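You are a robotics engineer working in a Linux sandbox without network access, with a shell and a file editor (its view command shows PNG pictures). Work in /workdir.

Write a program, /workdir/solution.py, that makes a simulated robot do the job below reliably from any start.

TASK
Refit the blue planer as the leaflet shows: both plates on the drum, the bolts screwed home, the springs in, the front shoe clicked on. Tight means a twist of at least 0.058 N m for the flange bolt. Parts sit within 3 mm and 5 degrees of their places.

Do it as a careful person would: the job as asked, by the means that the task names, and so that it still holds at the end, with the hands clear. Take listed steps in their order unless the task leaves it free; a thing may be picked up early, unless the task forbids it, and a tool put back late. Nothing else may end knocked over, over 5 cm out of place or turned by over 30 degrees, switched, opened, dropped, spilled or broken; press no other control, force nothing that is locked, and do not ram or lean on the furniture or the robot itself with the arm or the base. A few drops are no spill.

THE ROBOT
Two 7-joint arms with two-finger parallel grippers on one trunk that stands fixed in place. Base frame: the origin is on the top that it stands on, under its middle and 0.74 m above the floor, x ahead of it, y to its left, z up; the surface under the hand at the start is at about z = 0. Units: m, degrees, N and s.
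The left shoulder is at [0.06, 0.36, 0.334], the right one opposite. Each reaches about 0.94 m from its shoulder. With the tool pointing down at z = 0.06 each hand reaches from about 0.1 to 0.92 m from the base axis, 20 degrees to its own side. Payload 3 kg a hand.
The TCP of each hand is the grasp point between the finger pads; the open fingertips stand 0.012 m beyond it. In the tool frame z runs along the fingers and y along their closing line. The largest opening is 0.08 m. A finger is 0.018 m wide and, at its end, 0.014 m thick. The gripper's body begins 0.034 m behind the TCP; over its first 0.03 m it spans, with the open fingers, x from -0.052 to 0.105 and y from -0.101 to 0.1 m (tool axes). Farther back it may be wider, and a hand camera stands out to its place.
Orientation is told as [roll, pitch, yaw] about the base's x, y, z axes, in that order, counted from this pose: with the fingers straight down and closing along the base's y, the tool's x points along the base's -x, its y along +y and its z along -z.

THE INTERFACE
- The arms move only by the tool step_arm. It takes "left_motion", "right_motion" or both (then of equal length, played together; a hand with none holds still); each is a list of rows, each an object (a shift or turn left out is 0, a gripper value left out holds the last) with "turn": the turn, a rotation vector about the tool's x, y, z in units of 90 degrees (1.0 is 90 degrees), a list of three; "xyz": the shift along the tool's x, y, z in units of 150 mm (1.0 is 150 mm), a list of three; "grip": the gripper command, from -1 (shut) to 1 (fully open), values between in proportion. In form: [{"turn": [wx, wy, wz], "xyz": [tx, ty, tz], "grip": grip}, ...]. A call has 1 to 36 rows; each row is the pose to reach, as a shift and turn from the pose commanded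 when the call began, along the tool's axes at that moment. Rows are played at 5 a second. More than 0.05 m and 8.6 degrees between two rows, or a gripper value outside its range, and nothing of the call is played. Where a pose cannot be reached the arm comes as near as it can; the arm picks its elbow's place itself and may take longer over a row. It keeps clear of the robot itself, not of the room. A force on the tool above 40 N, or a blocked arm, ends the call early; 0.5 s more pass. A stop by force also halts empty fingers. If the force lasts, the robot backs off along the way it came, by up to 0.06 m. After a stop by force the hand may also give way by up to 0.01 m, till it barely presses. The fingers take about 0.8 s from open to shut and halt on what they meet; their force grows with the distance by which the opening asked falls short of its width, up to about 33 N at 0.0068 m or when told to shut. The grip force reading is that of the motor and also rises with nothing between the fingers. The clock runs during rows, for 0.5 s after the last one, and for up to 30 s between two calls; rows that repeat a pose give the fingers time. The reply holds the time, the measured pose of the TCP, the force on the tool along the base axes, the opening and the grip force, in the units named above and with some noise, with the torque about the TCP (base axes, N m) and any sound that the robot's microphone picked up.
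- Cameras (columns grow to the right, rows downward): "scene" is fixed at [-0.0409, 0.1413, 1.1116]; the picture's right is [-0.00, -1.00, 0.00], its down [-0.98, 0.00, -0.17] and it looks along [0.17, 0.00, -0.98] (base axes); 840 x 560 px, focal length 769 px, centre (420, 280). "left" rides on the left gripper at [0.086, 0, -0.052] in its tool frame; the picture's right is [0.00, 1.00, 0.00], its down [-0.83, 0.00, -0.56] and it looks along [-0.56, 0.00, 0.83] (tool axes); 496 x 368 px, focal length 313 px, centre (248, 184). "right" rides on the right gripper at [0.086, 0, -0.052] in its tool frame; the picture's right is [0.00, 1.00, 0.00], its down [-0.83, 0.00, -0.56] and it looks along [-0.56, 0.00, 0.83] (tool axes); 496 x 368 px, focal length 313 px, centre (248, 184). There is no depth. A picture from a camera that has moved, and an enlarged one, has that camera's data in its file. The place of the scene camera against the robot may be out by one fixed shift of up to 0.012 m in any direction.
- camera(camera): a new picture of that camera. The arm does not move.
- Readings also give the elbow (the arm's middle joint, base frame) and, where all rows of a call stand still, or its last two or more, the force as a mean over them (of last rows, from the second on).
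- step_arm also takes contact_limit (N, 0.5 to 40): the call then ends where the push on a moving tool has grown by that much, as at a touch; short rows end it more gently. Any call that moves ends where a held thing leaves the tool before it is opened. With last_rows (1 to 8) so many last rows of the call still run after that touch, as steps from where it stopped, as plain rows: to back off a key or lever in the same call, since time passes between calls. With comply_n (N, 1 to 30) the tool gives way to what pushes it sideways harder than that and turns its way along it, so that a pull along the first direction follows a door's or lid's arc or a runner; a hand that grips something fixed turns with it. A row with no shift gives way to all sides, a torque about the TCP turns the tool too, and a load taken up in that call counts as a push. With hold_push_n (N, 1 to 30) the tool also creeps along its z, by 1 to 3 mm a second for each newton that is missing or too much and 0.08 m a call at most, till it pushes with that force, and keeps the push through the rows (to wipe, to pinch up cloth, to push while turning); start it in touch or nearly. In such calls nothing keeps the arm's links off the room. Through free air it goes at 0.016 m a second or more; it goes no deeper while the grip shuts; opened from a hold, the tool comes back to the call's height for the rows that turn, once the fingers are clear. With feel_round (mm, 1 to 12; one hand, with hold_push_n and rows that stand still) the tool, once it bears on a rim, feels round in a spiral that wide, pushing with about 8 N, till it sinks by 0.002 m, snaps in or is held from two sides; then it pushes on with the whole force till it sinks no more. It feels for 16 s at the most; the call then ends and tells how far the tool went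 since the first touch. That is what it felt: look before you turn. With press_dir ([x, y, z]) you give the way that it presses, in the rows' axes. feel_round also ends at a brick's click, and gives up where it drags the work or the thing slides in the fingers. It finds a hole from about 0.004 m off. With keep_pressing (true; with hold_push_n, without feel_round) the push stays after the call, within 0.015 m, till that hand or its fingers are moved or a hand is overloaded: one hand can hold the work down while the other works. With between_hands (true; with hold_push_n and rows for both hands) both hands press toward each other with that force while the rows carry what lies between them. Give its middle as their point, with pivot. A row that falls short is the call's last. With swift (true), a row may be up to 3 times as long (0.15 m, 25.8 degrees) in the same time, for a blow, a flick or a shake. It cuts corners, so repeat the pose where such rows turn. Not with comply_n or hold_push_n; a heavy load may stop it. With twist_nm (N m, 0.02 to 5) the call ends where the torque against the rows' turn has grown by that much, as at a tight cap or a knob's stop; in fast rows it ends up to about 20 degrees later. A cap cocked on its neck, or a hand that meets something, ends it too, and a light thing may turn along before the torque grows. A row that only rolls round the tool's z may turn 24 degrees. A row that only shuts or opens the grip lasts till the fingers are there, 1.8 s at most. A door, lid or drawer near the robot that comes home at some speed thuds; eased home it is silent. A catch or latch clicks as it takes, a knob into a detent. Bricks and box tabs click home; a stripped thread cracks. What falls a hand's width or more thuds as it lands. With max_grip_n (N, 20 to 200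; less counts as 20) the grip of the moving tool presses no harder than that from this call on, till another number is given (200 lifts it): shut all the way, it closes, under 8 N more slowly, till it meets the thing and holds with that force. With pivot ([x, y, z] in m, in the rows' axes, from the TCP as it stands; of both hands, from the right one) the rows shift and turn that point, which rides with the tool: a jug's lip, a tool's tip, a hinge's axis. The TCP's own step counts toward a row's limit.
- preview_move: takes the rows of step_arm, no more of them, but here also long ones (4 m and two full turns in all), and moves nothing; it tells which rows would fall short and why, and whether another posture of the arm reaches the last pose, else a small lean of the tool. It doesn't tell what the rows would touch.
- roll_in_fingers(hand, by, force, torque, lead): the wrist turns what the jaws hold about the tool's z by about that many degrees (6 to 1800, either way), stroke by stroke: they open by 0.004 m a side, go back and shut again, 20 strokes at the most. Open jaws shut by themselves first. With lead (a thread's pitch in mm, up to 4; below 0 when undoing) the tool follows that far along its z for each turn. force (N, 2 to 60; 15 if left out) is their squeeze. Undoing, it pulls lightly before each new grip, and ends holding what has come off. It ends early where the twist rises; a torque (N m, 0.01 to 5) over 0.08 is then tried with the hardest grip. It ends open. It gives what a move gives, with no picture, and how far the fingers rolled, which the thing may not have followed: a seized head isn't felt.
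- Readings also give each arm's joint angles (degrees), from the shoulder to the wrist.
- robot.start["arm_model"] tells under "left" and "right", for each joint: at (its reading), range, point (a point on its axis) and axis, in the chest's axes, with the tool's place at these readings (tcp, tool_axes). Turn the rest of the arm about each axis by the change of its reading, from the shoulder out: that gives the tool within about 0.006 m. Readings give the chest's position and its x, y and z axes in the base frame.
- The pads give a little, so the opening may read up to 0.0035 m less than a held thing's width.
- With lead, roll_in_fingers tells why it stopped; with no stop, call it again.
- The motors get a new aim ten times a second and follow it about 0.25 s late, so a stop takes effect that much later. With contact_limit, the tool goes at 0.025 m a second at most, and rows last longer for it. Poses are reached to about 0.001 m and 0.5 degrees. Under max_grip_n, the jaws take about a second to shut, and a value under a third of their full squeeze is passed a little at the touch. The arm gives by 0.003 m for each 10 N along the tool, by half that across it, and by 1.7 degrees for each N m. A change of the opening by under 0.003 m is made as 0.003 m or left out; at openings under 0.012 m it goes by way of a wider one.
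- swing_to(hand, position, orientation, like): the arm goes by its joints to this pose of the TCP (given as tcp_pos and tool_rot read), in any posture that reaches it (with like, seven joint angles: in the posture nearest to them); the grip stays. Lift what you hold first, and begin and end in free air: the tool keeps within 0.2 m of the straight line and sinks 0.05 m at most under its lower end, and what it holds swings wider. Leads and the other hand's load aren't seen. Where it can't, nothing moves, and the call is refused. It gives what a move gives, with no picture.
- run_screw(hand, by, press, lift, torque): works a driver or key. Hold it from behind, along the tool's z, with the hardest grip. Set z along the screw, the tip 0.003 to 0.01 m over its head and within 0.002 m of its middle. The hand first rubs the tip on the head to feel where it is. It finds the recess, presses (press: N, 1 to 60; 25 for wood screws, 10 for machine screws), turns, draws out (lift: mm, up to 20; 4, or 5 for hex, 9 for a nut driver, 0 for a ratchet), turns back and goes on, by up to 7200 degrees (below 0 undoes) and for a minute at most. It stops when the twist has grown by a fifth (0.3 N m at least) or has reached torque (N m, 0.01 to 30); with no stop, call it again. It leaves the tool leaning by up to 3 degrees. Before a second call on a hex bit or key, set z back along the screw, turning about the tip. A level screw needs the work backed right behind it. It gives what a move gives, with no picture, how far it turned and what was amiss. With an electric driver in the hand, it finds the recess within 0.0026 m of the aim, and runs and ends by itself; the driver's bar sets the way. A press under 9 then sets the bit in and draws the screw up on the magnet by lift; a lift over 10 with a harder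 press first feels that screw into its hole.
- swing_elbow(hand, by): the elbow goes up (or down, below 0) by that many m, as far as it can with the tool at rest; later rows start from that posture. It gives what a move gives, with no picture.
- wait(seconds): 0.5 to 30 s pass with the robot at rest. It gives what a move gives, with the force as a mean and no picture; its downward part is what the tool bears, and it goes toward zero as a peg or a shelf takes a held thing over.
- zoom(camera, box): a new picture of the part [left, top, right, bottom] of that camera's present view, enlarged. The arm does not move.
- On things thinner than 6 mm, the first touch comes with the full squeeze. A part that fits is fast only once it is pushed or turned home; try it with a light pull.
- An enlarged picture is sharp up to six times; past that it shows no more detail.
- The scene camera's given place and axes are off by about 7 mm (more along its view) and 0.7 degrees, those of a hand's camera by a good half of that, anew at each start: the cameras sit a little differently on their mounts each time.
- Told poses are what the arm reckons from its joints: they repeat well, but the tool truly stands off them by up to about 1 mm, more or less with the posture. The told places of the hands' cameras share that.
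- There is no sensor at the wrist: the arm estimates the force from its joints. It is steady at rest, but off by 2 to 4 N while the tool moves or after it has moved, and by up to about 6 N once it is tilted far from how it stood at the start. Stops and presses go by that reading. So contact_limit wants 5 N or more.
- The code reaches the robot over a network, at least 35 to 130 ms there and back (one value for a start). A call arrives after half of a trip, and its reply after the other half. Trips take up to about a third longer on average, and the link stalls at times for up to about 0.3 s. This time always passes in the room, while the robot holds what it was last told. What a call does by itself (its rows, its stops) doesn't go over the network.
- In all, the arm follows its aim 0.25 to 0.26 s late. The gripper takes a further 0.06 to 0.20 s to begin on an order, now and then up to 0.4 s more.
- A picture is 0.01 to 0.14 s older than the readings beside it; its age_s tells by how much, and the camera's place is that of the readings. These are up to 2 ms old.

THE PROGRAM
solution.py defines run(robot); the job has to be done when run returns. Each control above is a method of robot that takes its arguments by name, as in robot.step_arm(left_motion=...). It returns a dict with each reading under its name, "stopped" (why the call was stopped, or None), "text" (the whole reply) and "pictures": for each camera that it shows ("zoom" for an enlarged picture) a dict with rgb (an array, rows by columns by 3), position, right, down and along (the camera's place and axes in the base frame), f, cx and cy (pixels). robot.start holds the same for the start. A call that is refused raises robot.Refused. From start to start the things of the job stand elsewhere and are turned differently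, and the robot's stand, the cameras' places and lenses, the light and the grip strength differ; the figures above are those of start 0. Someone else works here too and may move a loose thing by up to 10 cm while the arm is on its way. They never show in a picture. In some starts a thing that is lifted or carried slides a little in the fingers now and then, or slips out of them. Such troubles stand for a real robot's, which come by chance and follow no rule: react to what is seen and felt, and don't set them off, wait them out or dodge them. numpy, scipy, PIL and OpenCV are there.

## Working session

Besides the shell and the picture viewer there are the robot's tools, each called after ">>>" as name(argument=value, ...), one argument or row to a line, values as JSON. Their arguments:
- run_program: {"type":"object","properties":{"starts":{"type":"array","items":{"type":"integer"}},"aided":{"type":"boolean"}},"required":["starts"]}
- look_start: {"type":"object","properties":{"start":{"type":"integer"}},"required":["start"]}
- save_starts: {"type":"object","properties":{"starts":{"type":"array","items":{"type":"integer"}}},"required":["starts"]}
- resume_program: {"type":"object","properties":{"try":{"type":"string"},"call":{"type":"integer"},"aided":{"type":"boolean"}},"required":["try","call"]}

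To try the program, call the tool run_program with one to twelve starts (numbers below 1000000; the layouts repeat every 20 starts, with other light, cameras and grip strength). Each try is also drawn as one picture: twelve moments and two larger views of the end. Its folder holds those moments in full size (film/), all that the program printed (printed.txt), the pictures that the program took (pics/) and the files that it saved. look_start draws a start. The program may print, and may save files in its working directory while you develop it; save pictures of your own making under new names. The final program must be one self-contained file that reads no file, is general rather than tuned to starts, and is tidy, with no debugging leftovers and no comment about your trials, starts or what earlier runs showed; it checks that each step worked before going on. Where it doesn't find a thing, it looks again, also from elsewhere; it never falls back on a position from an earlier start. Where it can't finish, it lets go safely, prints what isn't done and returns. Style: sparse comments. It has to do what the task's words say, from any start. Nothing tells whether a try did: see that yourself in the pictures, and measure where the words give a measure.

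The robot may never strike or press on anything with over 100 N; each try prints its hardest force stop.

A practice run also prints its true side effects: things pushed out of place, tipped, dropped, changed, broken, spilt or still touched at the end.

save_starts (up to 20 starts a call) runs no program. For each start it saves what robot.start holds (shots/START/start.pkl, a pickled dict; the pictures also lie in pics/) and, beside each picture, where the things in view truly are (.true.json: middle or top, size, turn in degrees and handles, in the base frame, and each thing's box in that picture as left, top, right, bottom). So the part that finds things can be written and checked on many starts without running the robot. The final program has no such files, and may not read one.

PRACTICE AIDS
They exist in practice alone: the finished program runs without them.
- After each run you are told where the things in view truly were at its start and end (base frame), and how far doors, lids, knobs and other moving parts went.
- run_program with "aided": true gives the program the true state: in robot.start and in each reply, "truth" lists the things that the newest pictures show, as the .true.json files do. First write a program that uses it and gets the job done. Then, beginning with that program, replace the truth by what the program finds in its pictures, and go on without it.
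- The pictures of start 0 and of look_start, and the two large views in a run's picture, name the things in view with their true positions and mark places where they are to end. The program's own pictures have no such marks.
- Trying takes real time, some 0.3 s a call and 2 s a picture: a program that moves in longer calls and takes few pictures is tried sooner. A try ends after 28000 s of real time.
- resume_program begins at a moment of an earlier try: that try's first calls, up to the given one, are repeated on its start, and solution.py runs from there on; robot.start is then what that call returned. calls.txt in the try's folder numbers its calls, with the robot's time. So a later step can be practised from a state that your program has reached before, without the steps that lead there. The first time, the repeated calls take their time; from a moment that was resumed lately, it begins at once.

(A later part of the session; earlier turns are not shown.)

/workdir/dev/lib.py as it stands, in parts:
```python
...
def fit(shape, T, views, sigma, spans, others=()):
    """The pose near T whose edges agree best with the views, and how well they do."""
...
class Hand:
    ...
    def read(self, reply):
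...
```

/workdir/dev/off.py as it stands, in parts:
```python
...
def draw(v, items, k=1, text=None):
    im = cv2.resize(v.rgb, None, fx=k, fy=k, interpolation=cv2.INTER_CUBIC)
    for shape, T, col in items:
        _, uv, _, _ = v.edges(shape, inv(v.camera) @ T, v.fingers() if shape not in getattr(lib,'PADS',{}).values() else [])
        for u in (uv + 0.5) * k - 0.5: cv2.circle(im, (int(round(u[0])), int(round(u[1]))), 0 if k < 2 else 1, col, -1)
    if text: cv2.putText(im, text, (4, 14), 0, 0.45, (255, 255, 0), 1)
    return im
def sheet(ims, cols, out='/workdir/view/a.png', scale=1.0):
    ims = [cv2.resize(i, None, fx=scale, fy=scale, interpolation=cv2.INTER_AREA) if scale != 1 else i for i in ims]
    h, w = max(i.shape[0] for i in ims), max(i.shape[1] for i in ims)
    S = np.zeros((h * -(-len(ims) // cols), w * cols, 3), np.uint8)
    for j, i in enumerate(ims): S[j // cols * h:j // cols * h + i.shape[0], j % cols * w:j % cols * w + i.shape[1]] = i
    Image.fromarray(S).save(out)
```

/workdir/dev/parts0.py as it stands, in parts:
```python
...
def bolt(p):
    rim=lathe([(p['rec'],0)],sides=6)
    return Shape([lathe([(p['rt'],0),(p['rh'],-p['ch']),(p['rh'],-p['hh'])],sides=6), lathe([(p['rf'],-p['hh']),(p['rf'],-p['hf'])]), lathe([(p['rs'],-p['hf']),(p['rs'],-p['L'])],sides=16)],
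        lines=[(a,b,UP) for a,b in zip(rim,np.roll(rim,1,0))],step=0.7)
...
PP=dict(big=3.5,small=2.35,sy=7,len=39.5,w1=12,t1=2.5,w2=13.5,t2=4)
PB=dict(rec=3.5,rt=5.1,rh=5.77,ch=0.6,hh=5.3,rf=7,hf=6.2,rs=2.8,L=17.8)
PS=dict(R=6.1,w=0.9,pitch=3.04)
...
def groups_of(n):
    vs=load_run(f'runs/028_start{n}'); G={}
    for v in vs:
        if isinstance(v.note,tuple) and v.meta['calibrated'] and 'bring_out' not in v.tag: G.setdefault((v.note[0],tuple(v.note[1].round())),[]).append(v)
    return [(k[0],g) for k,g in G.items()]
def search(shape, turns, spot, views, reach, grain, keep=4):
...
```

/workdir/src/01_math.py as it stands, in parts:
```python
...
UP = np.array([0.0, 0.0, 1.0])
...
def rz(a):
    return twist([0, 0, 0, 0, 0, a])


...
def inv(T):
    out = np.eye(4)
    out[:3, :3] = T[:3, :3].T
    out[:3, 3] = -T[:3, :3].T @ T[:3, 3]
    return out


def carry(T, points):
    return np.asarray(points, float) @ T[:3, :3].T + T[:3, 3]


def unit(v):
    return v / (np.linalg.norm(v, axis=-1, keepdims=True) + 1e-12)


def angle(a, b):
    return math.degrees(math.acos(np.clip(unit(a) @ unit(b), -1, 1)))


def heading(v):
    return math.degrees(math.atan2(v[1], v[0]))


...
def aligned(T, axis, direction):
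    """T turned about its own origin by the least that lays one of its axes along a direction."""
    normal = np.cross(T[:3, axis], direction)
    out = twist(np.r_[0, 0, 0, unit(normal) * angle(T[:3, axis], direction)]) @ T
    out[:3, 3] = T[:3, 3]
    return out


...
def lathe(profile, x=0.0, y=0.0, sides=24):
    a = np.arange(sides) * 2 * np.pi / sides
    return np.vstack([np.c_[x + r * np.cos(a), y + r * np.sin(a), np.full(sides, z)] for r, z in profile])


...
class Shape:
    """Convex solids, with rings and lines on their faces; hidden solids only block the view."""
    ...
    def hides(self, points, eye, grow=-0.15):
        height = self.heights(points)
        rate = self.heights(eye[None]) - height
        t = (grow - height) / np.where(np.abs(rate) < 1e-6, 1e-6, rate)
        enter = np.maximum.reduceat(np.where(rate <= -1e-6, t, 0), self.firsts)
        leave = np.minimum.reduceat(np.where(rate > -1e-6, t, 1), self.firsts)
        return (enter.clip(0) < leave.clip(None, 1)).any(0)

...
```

View /workdir/view/a.png

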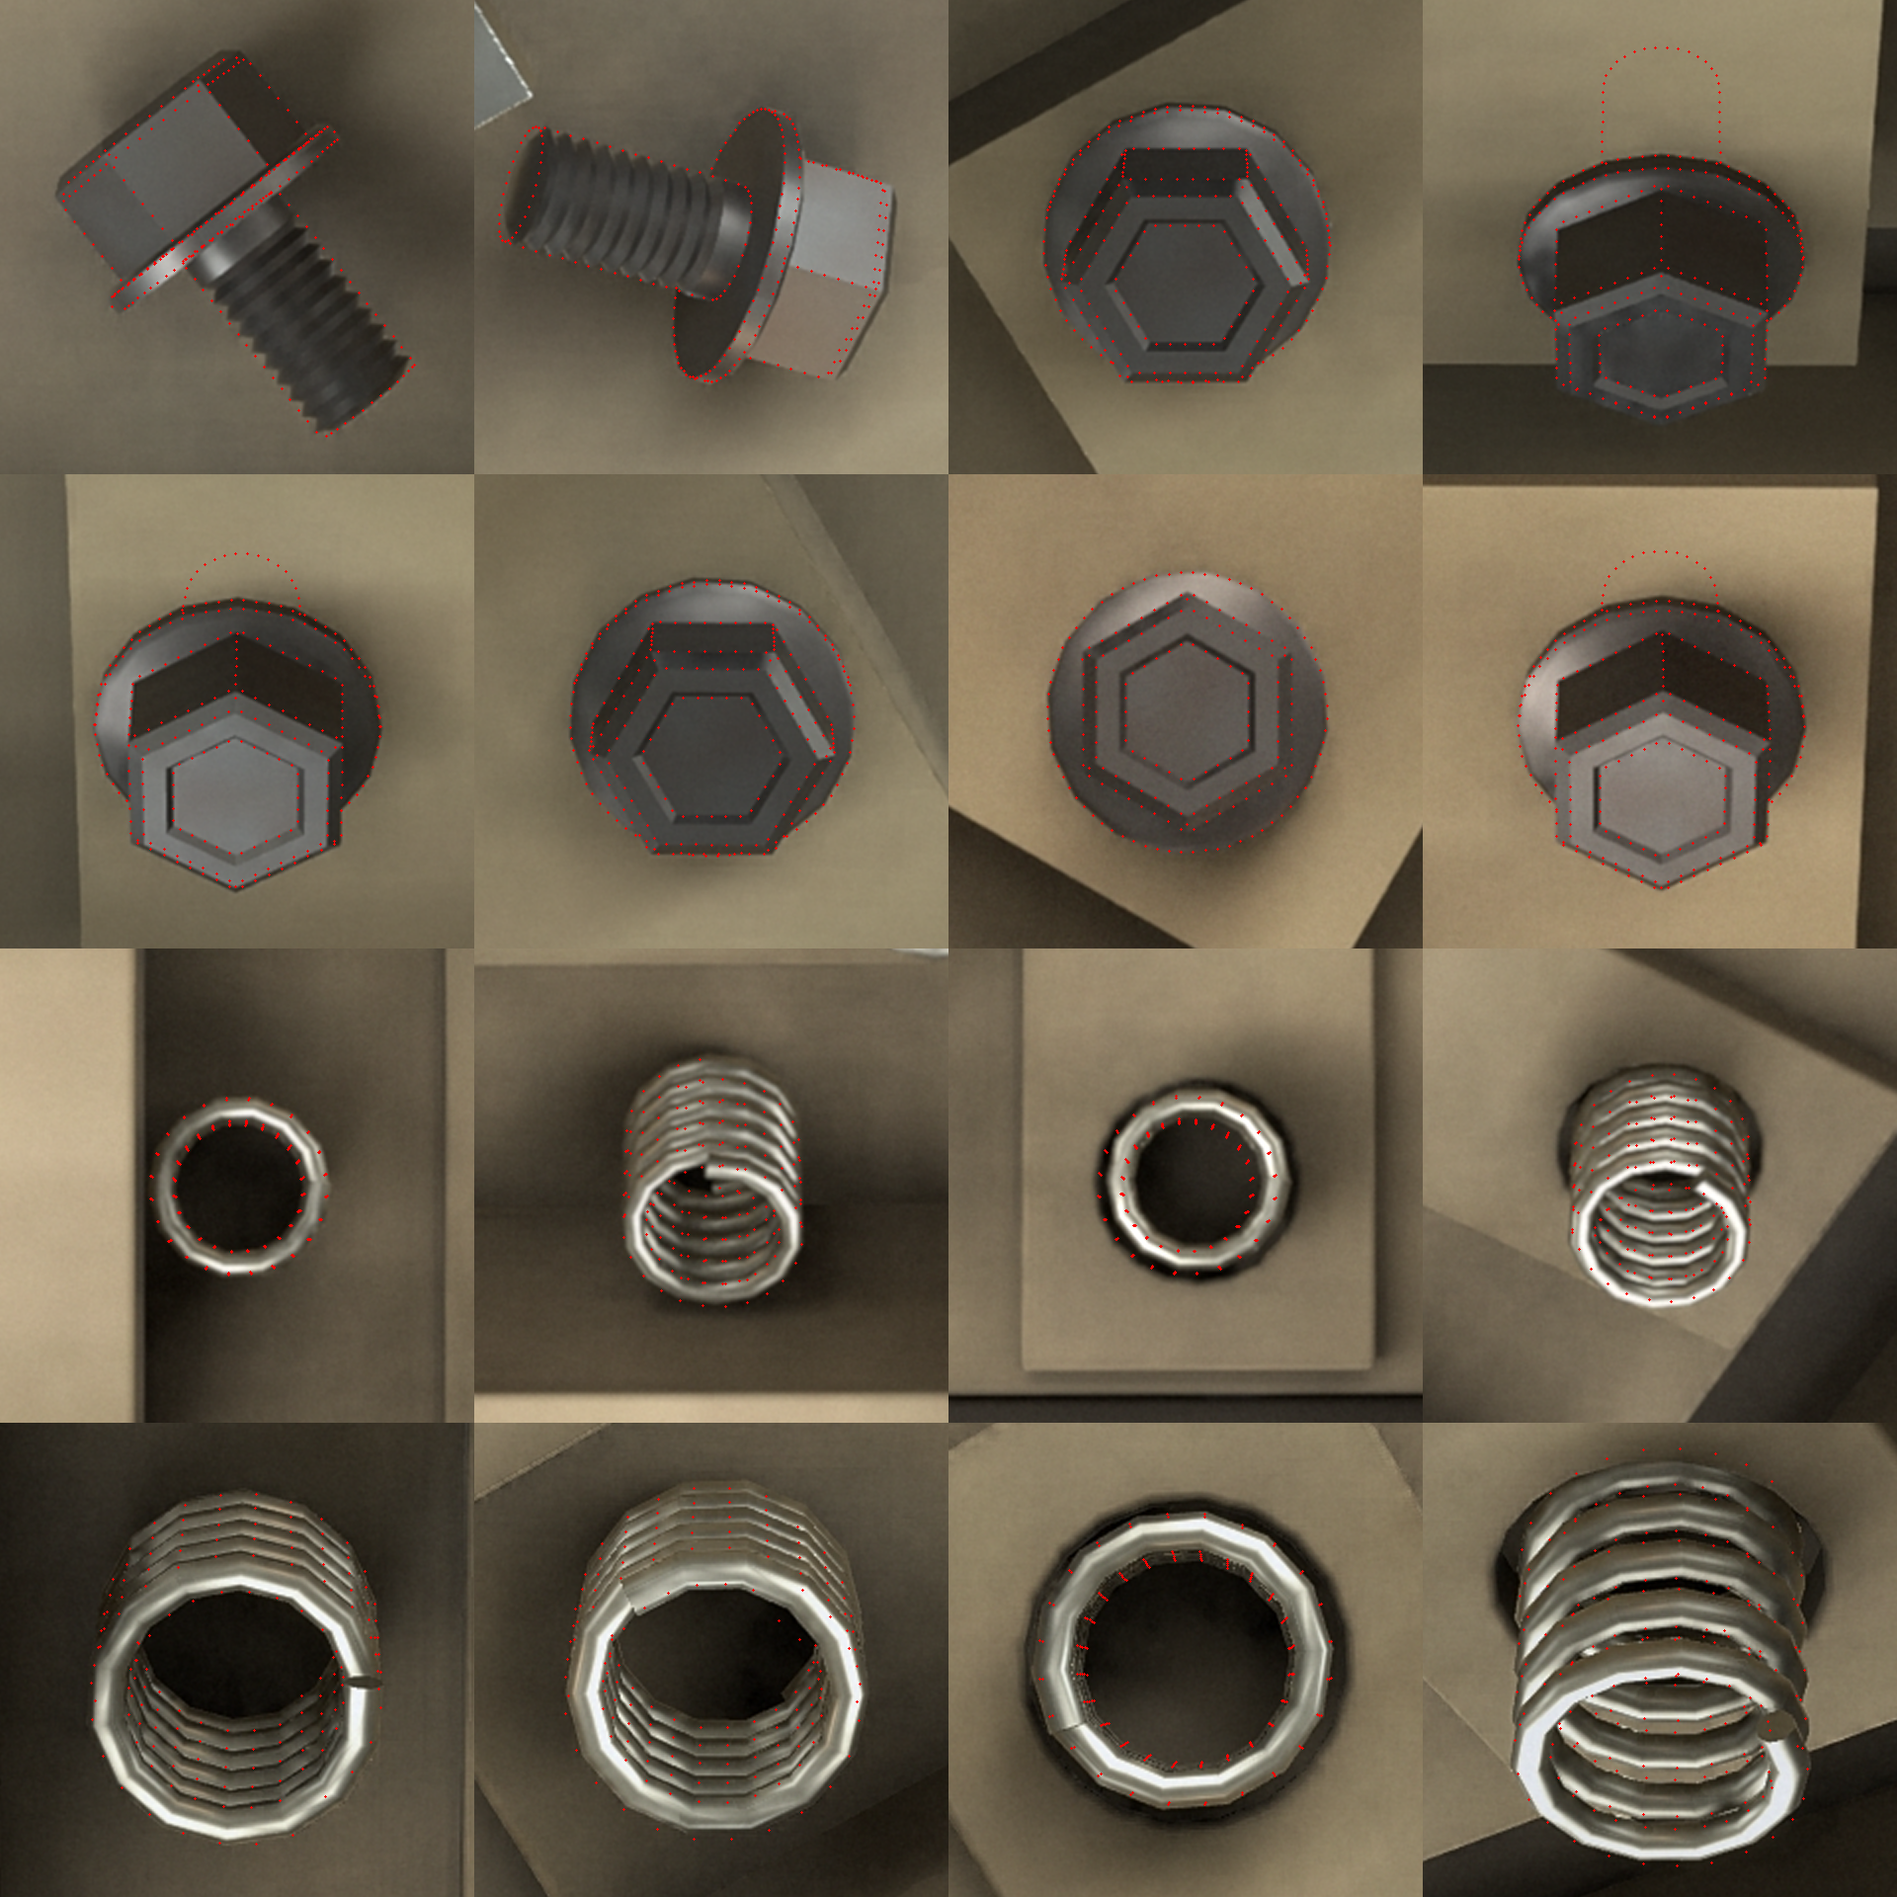

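```bash
cd /workdir && python3 - <<'EOF'
s=open('/workdir/dev/parts0.py').read()
s=s.replace("lathe([(p['rf'],-p['hh']),(p['rf'],-p['hf'])])","lathe([(p['rf'],-p['hr']),(p['rf'],-p['hf'])],sides=20)")
s=s.replace("PB=dict(rec=3.5,rt=5.1,rh=5.77,ch=0.6,hh=5.3,rf=7,hf=6.2,rs=2.8,L=17.8)","PB=dict(rec=3.55,rt=5.0,rh=5.8,ch=0.6,hh=5.8,rf=7,hr=6.1,hf=7.0,rs=2.9,L=17.8)")
s=s.replace("(p['rs'],-p['L'])],sides=16)]","(p['rs'],-p['L'])],sides=16)]")
s+='''
class Ridges(View):
    def __init__(s, v, mm):
        s.__dict__.update(v.__dict__); s.tensors, s.fields = {}, {}
        soft=cv2.GaussianBlur(v.tone.mean(2),(0,0),mm)
        xx,xy,yy=(-cv2.Sobel(soft,cv2.CV_32F,i,2-i,scale=mm*mm/4) for i in (2,1,0))
        spread=np.hypot(xx-yy,2*xy)+1e-9; power=((xx+yy+spread)/2).clip(0)**2*GAIN
        s.J=np.dstack([power*(1+(xx-yy)/spread)/2,power*xy/spread,power*(1-(xx-yy)/spread)/2])
    def tensor(s,blur): return cv2.GaussianBlur(s.J,(0,0),blur)
GAIN=1.0
def wire(p):
    R,w,pitch=p['R'],p['w'],p['pitch']
    a=np.radians(np.arange(61)*30.)
    P=np.c_[R*np.cos(a),-R*np.sin(a),pitch*(2.5-a/2/np.pi)]
    return Wire(P,w)
class Wire(Shape):
    def __init__(s,P,w):
        ring=lathe([(w,0)],sides=6); solids=[]
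        for a,b in zip(P,P[1:]):
            T=aligned(np.eye(4),2,b-a); solids.append(np.vstack([carry(T,ring)+a,carry(T,ring)+b]))
        Shape.__init__(s,[],hidden=solids,lines=[(a,b,UP) for a,b in zip(P,P[1:])],step=1.1)
    def outline(s,T,blockers=()):
        eye=inv(T)[:3,3]; pts=s.points+1.3*unit(eye-s.points)
        seen=np.flatnonzero(~s.hides(pts,eye,0))
        for shape,B,grow in blockers: seen=seen[~shape.hides(carry(inv(B)@T,s.points[seen]),inv(B)[:3,3],grow)]
        return seen
'''
open('/workdir/dev/parts0.py','w').write(s)
EOF
python3 dev/t_parts.py bolt; cp view/a.png view/b.png
cat > dev/t.py <<'EOF'
from parts0 import *
import parts0
sh=wire(PS); ims=[]
for gain,sig in ((1,0.45),(0.25,0.45),(0.25,0.3)):
  parts0.GAIN=gain; E=[]
  for n in (0,16,3,4,6,17):
    for name,vs in groups_of(n):
        if name!='shoe spring': continue
        c=vs[0].note[1].copy(); c[2]=-137.5
        rs=[Ridges(v,sig*v.f/carry(inv(v.camera),c)[2]) for v in vs]
        F=search(sh,[rz(a) for a in range(0,360,30)],c,rs,[3,3,6],.6,12)
        R=sorted([fit(sh,T,rs,[.5,.5,.5,1,1,5],(.6,.4,.3)) for _,T in F[:4]],key=lambda f:-f[1]); T=R[0][0]
        E.append(np.r_[T[:3,3]-c,(heading(T[:3,0])-vs[0].note[3])%360,F[0][0],F[-1][0],R[0][1],angle(T[:3,2],UP)])
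        if gain==1 and n in (0,16): ims+=[draw(v,[(sh,T,(255,0,0))],2)[128:608,256:736] for v in rs]
  print(gain,sig); print(np.array(E))
sheet(ims,4)
EOF
python3 dev/t.py; python3 -c "
from PIL import Image; import numpy as np
Image.fromarray(np.vstack([np.array(Image.open('view/%s.png'%k)) for k in 'ba'])).save('view/a.png')"
```

```text
median|r| 0.27 {'rec': 3.4, 'rt': 5.03, 'rh': 5.82, 'ch': 0.62, 'hh': 5.79, 'rf': 7.01, 'hr': 6.15, 'hf': 7.03, 'rs': 2.98, 'L': 17.58}
[np.float64(0.74), np.float64(0.75), np.float64(0.82), np.float64(0.8), np.float64(0.72), np.float64(0.78), np.float64(0.82), np.float64(0.75), np.float64(0.82), np.float64(0.83), np.float64(0.74), np.float64(0.81), np.float64(0.75), np.float64(0.74), np.float64(0.75), np.float64(0.85), np.float64(0.79), np.float64(0.84)]
1 0.45
[[ -1.23   1.19   1.95 174.75   0.7    0.65   0.79   2.04]
 [ -1.58   1.76   4.59 238.91   0.76   0.72   0.81   0.32]
 [  0.25   0.2    0.77 230.01   0.65   0.62   0.67   0.49]
 [ -0.11   0.46   1.67 242.     0.82   0.78   0.9    0.32]
 [  0.95  -0.77   1.16 148.8    0.53   0.49   0.57   0.73]
 [  0.78  -0.57   1.22 182.38   0.7    0.67   0.77   0.73]
 [ -1.1   -0.2    0.09  57.06   0.64   0.58   0.67   0.87]
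 [ -1.16  -0.28   1.19 177.03   0.77   0.73   0.85   0.1 ]
 [  0.36  -0.67   1.27 206.62   0.68   0.66   0.75   1.54]
 [  0.69  -0.64   1.17 208.71   0.81   0.77   0.86   1.33]
 [ -0.52   0.09   0.99 181.84   0.74   0.7    0.82   1.2 ]
 [ -1.04  -0.26   2.08 209.58   0.78   0.73   0.84   0.78]]
0.25 0.45
[[ -0.87   1.12   1.79 148.93   0.51   0.48   0.6    1.61]
 [ -1.57   1.75   4.32 209.01   0.58   0.55   0.66   0.21]
 [  0.06   0.13   0.39 170.09   0.5    0.46   0.56   1.28]
 [ -0.12   0.45   1.66 240.74   0.66   0.62   0.76   0.26]
 [  1.14  -0.6    1.13 149.16   0.34   0.31   0.4    1.05]
 [  0.8   -0.49   1.74 240.87   0.54   0.51   0.62   0.9 ]
 [ -1.13  -0.18   1.13 177.28   0.42   0.38   0.48   0.73]
 [ -1.15  -0.27   1.17 177.17   0.6    0.57   0.69   0.19]
 [  0.35  -0.72   1.34 205.78   0.51   0.49   0.6    1.  ]
 [  0.68  -0.64   1.15 208.58   0.64   0.61   0.71   1.35]
 [ -0.5    0.02   0.98 182.62   0.55   0.52   0.64   0.61]
 [ -1.03  -0.25   2.11 209.5    0.62   0.57   0.7    0.68]]
0.25 0.3
[[ -0.73   1.     2.27 177.28   0.41   0.38   0.49   1.02]
 [ -1.49   1.68   4.32 209.6    0.48   0.45   0.6    0.29]
 [  0.43   0.14   0.26 171.08   0.45   0.4    0.59   0.83]
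 [ -0.02   0.52   0.73 119.9    0.6    0.56   0.72   0.54]
 [  1.15  -0.77   1.04 176.37   0.3    0.27   0.44   0.46]
 [  0.83  -0.61   1.44 180.62   0.47   0.44   0.59   0.19]
 [ -0.93  -0.33   1.07 179.02   0.36   0.31   0.49   0.31]
 [ -1.02  -0.32   0.74 118.8    0.5    0.47   0.64   0.17]
 [  0.54  -0.73   1.99 265.32   0.43   0.42   0.54   0.78]
 [  0.9   -0.69   0.88 149.71   0.5    0.47   0.62   0.58]
 [ -0.54  -0.02   0.93 183.41   0.47   0.44   0.58   0.97]
 [ -0.95  -0.42   1.96 209.54   0.55   0.52   0.69   0.52]]
```

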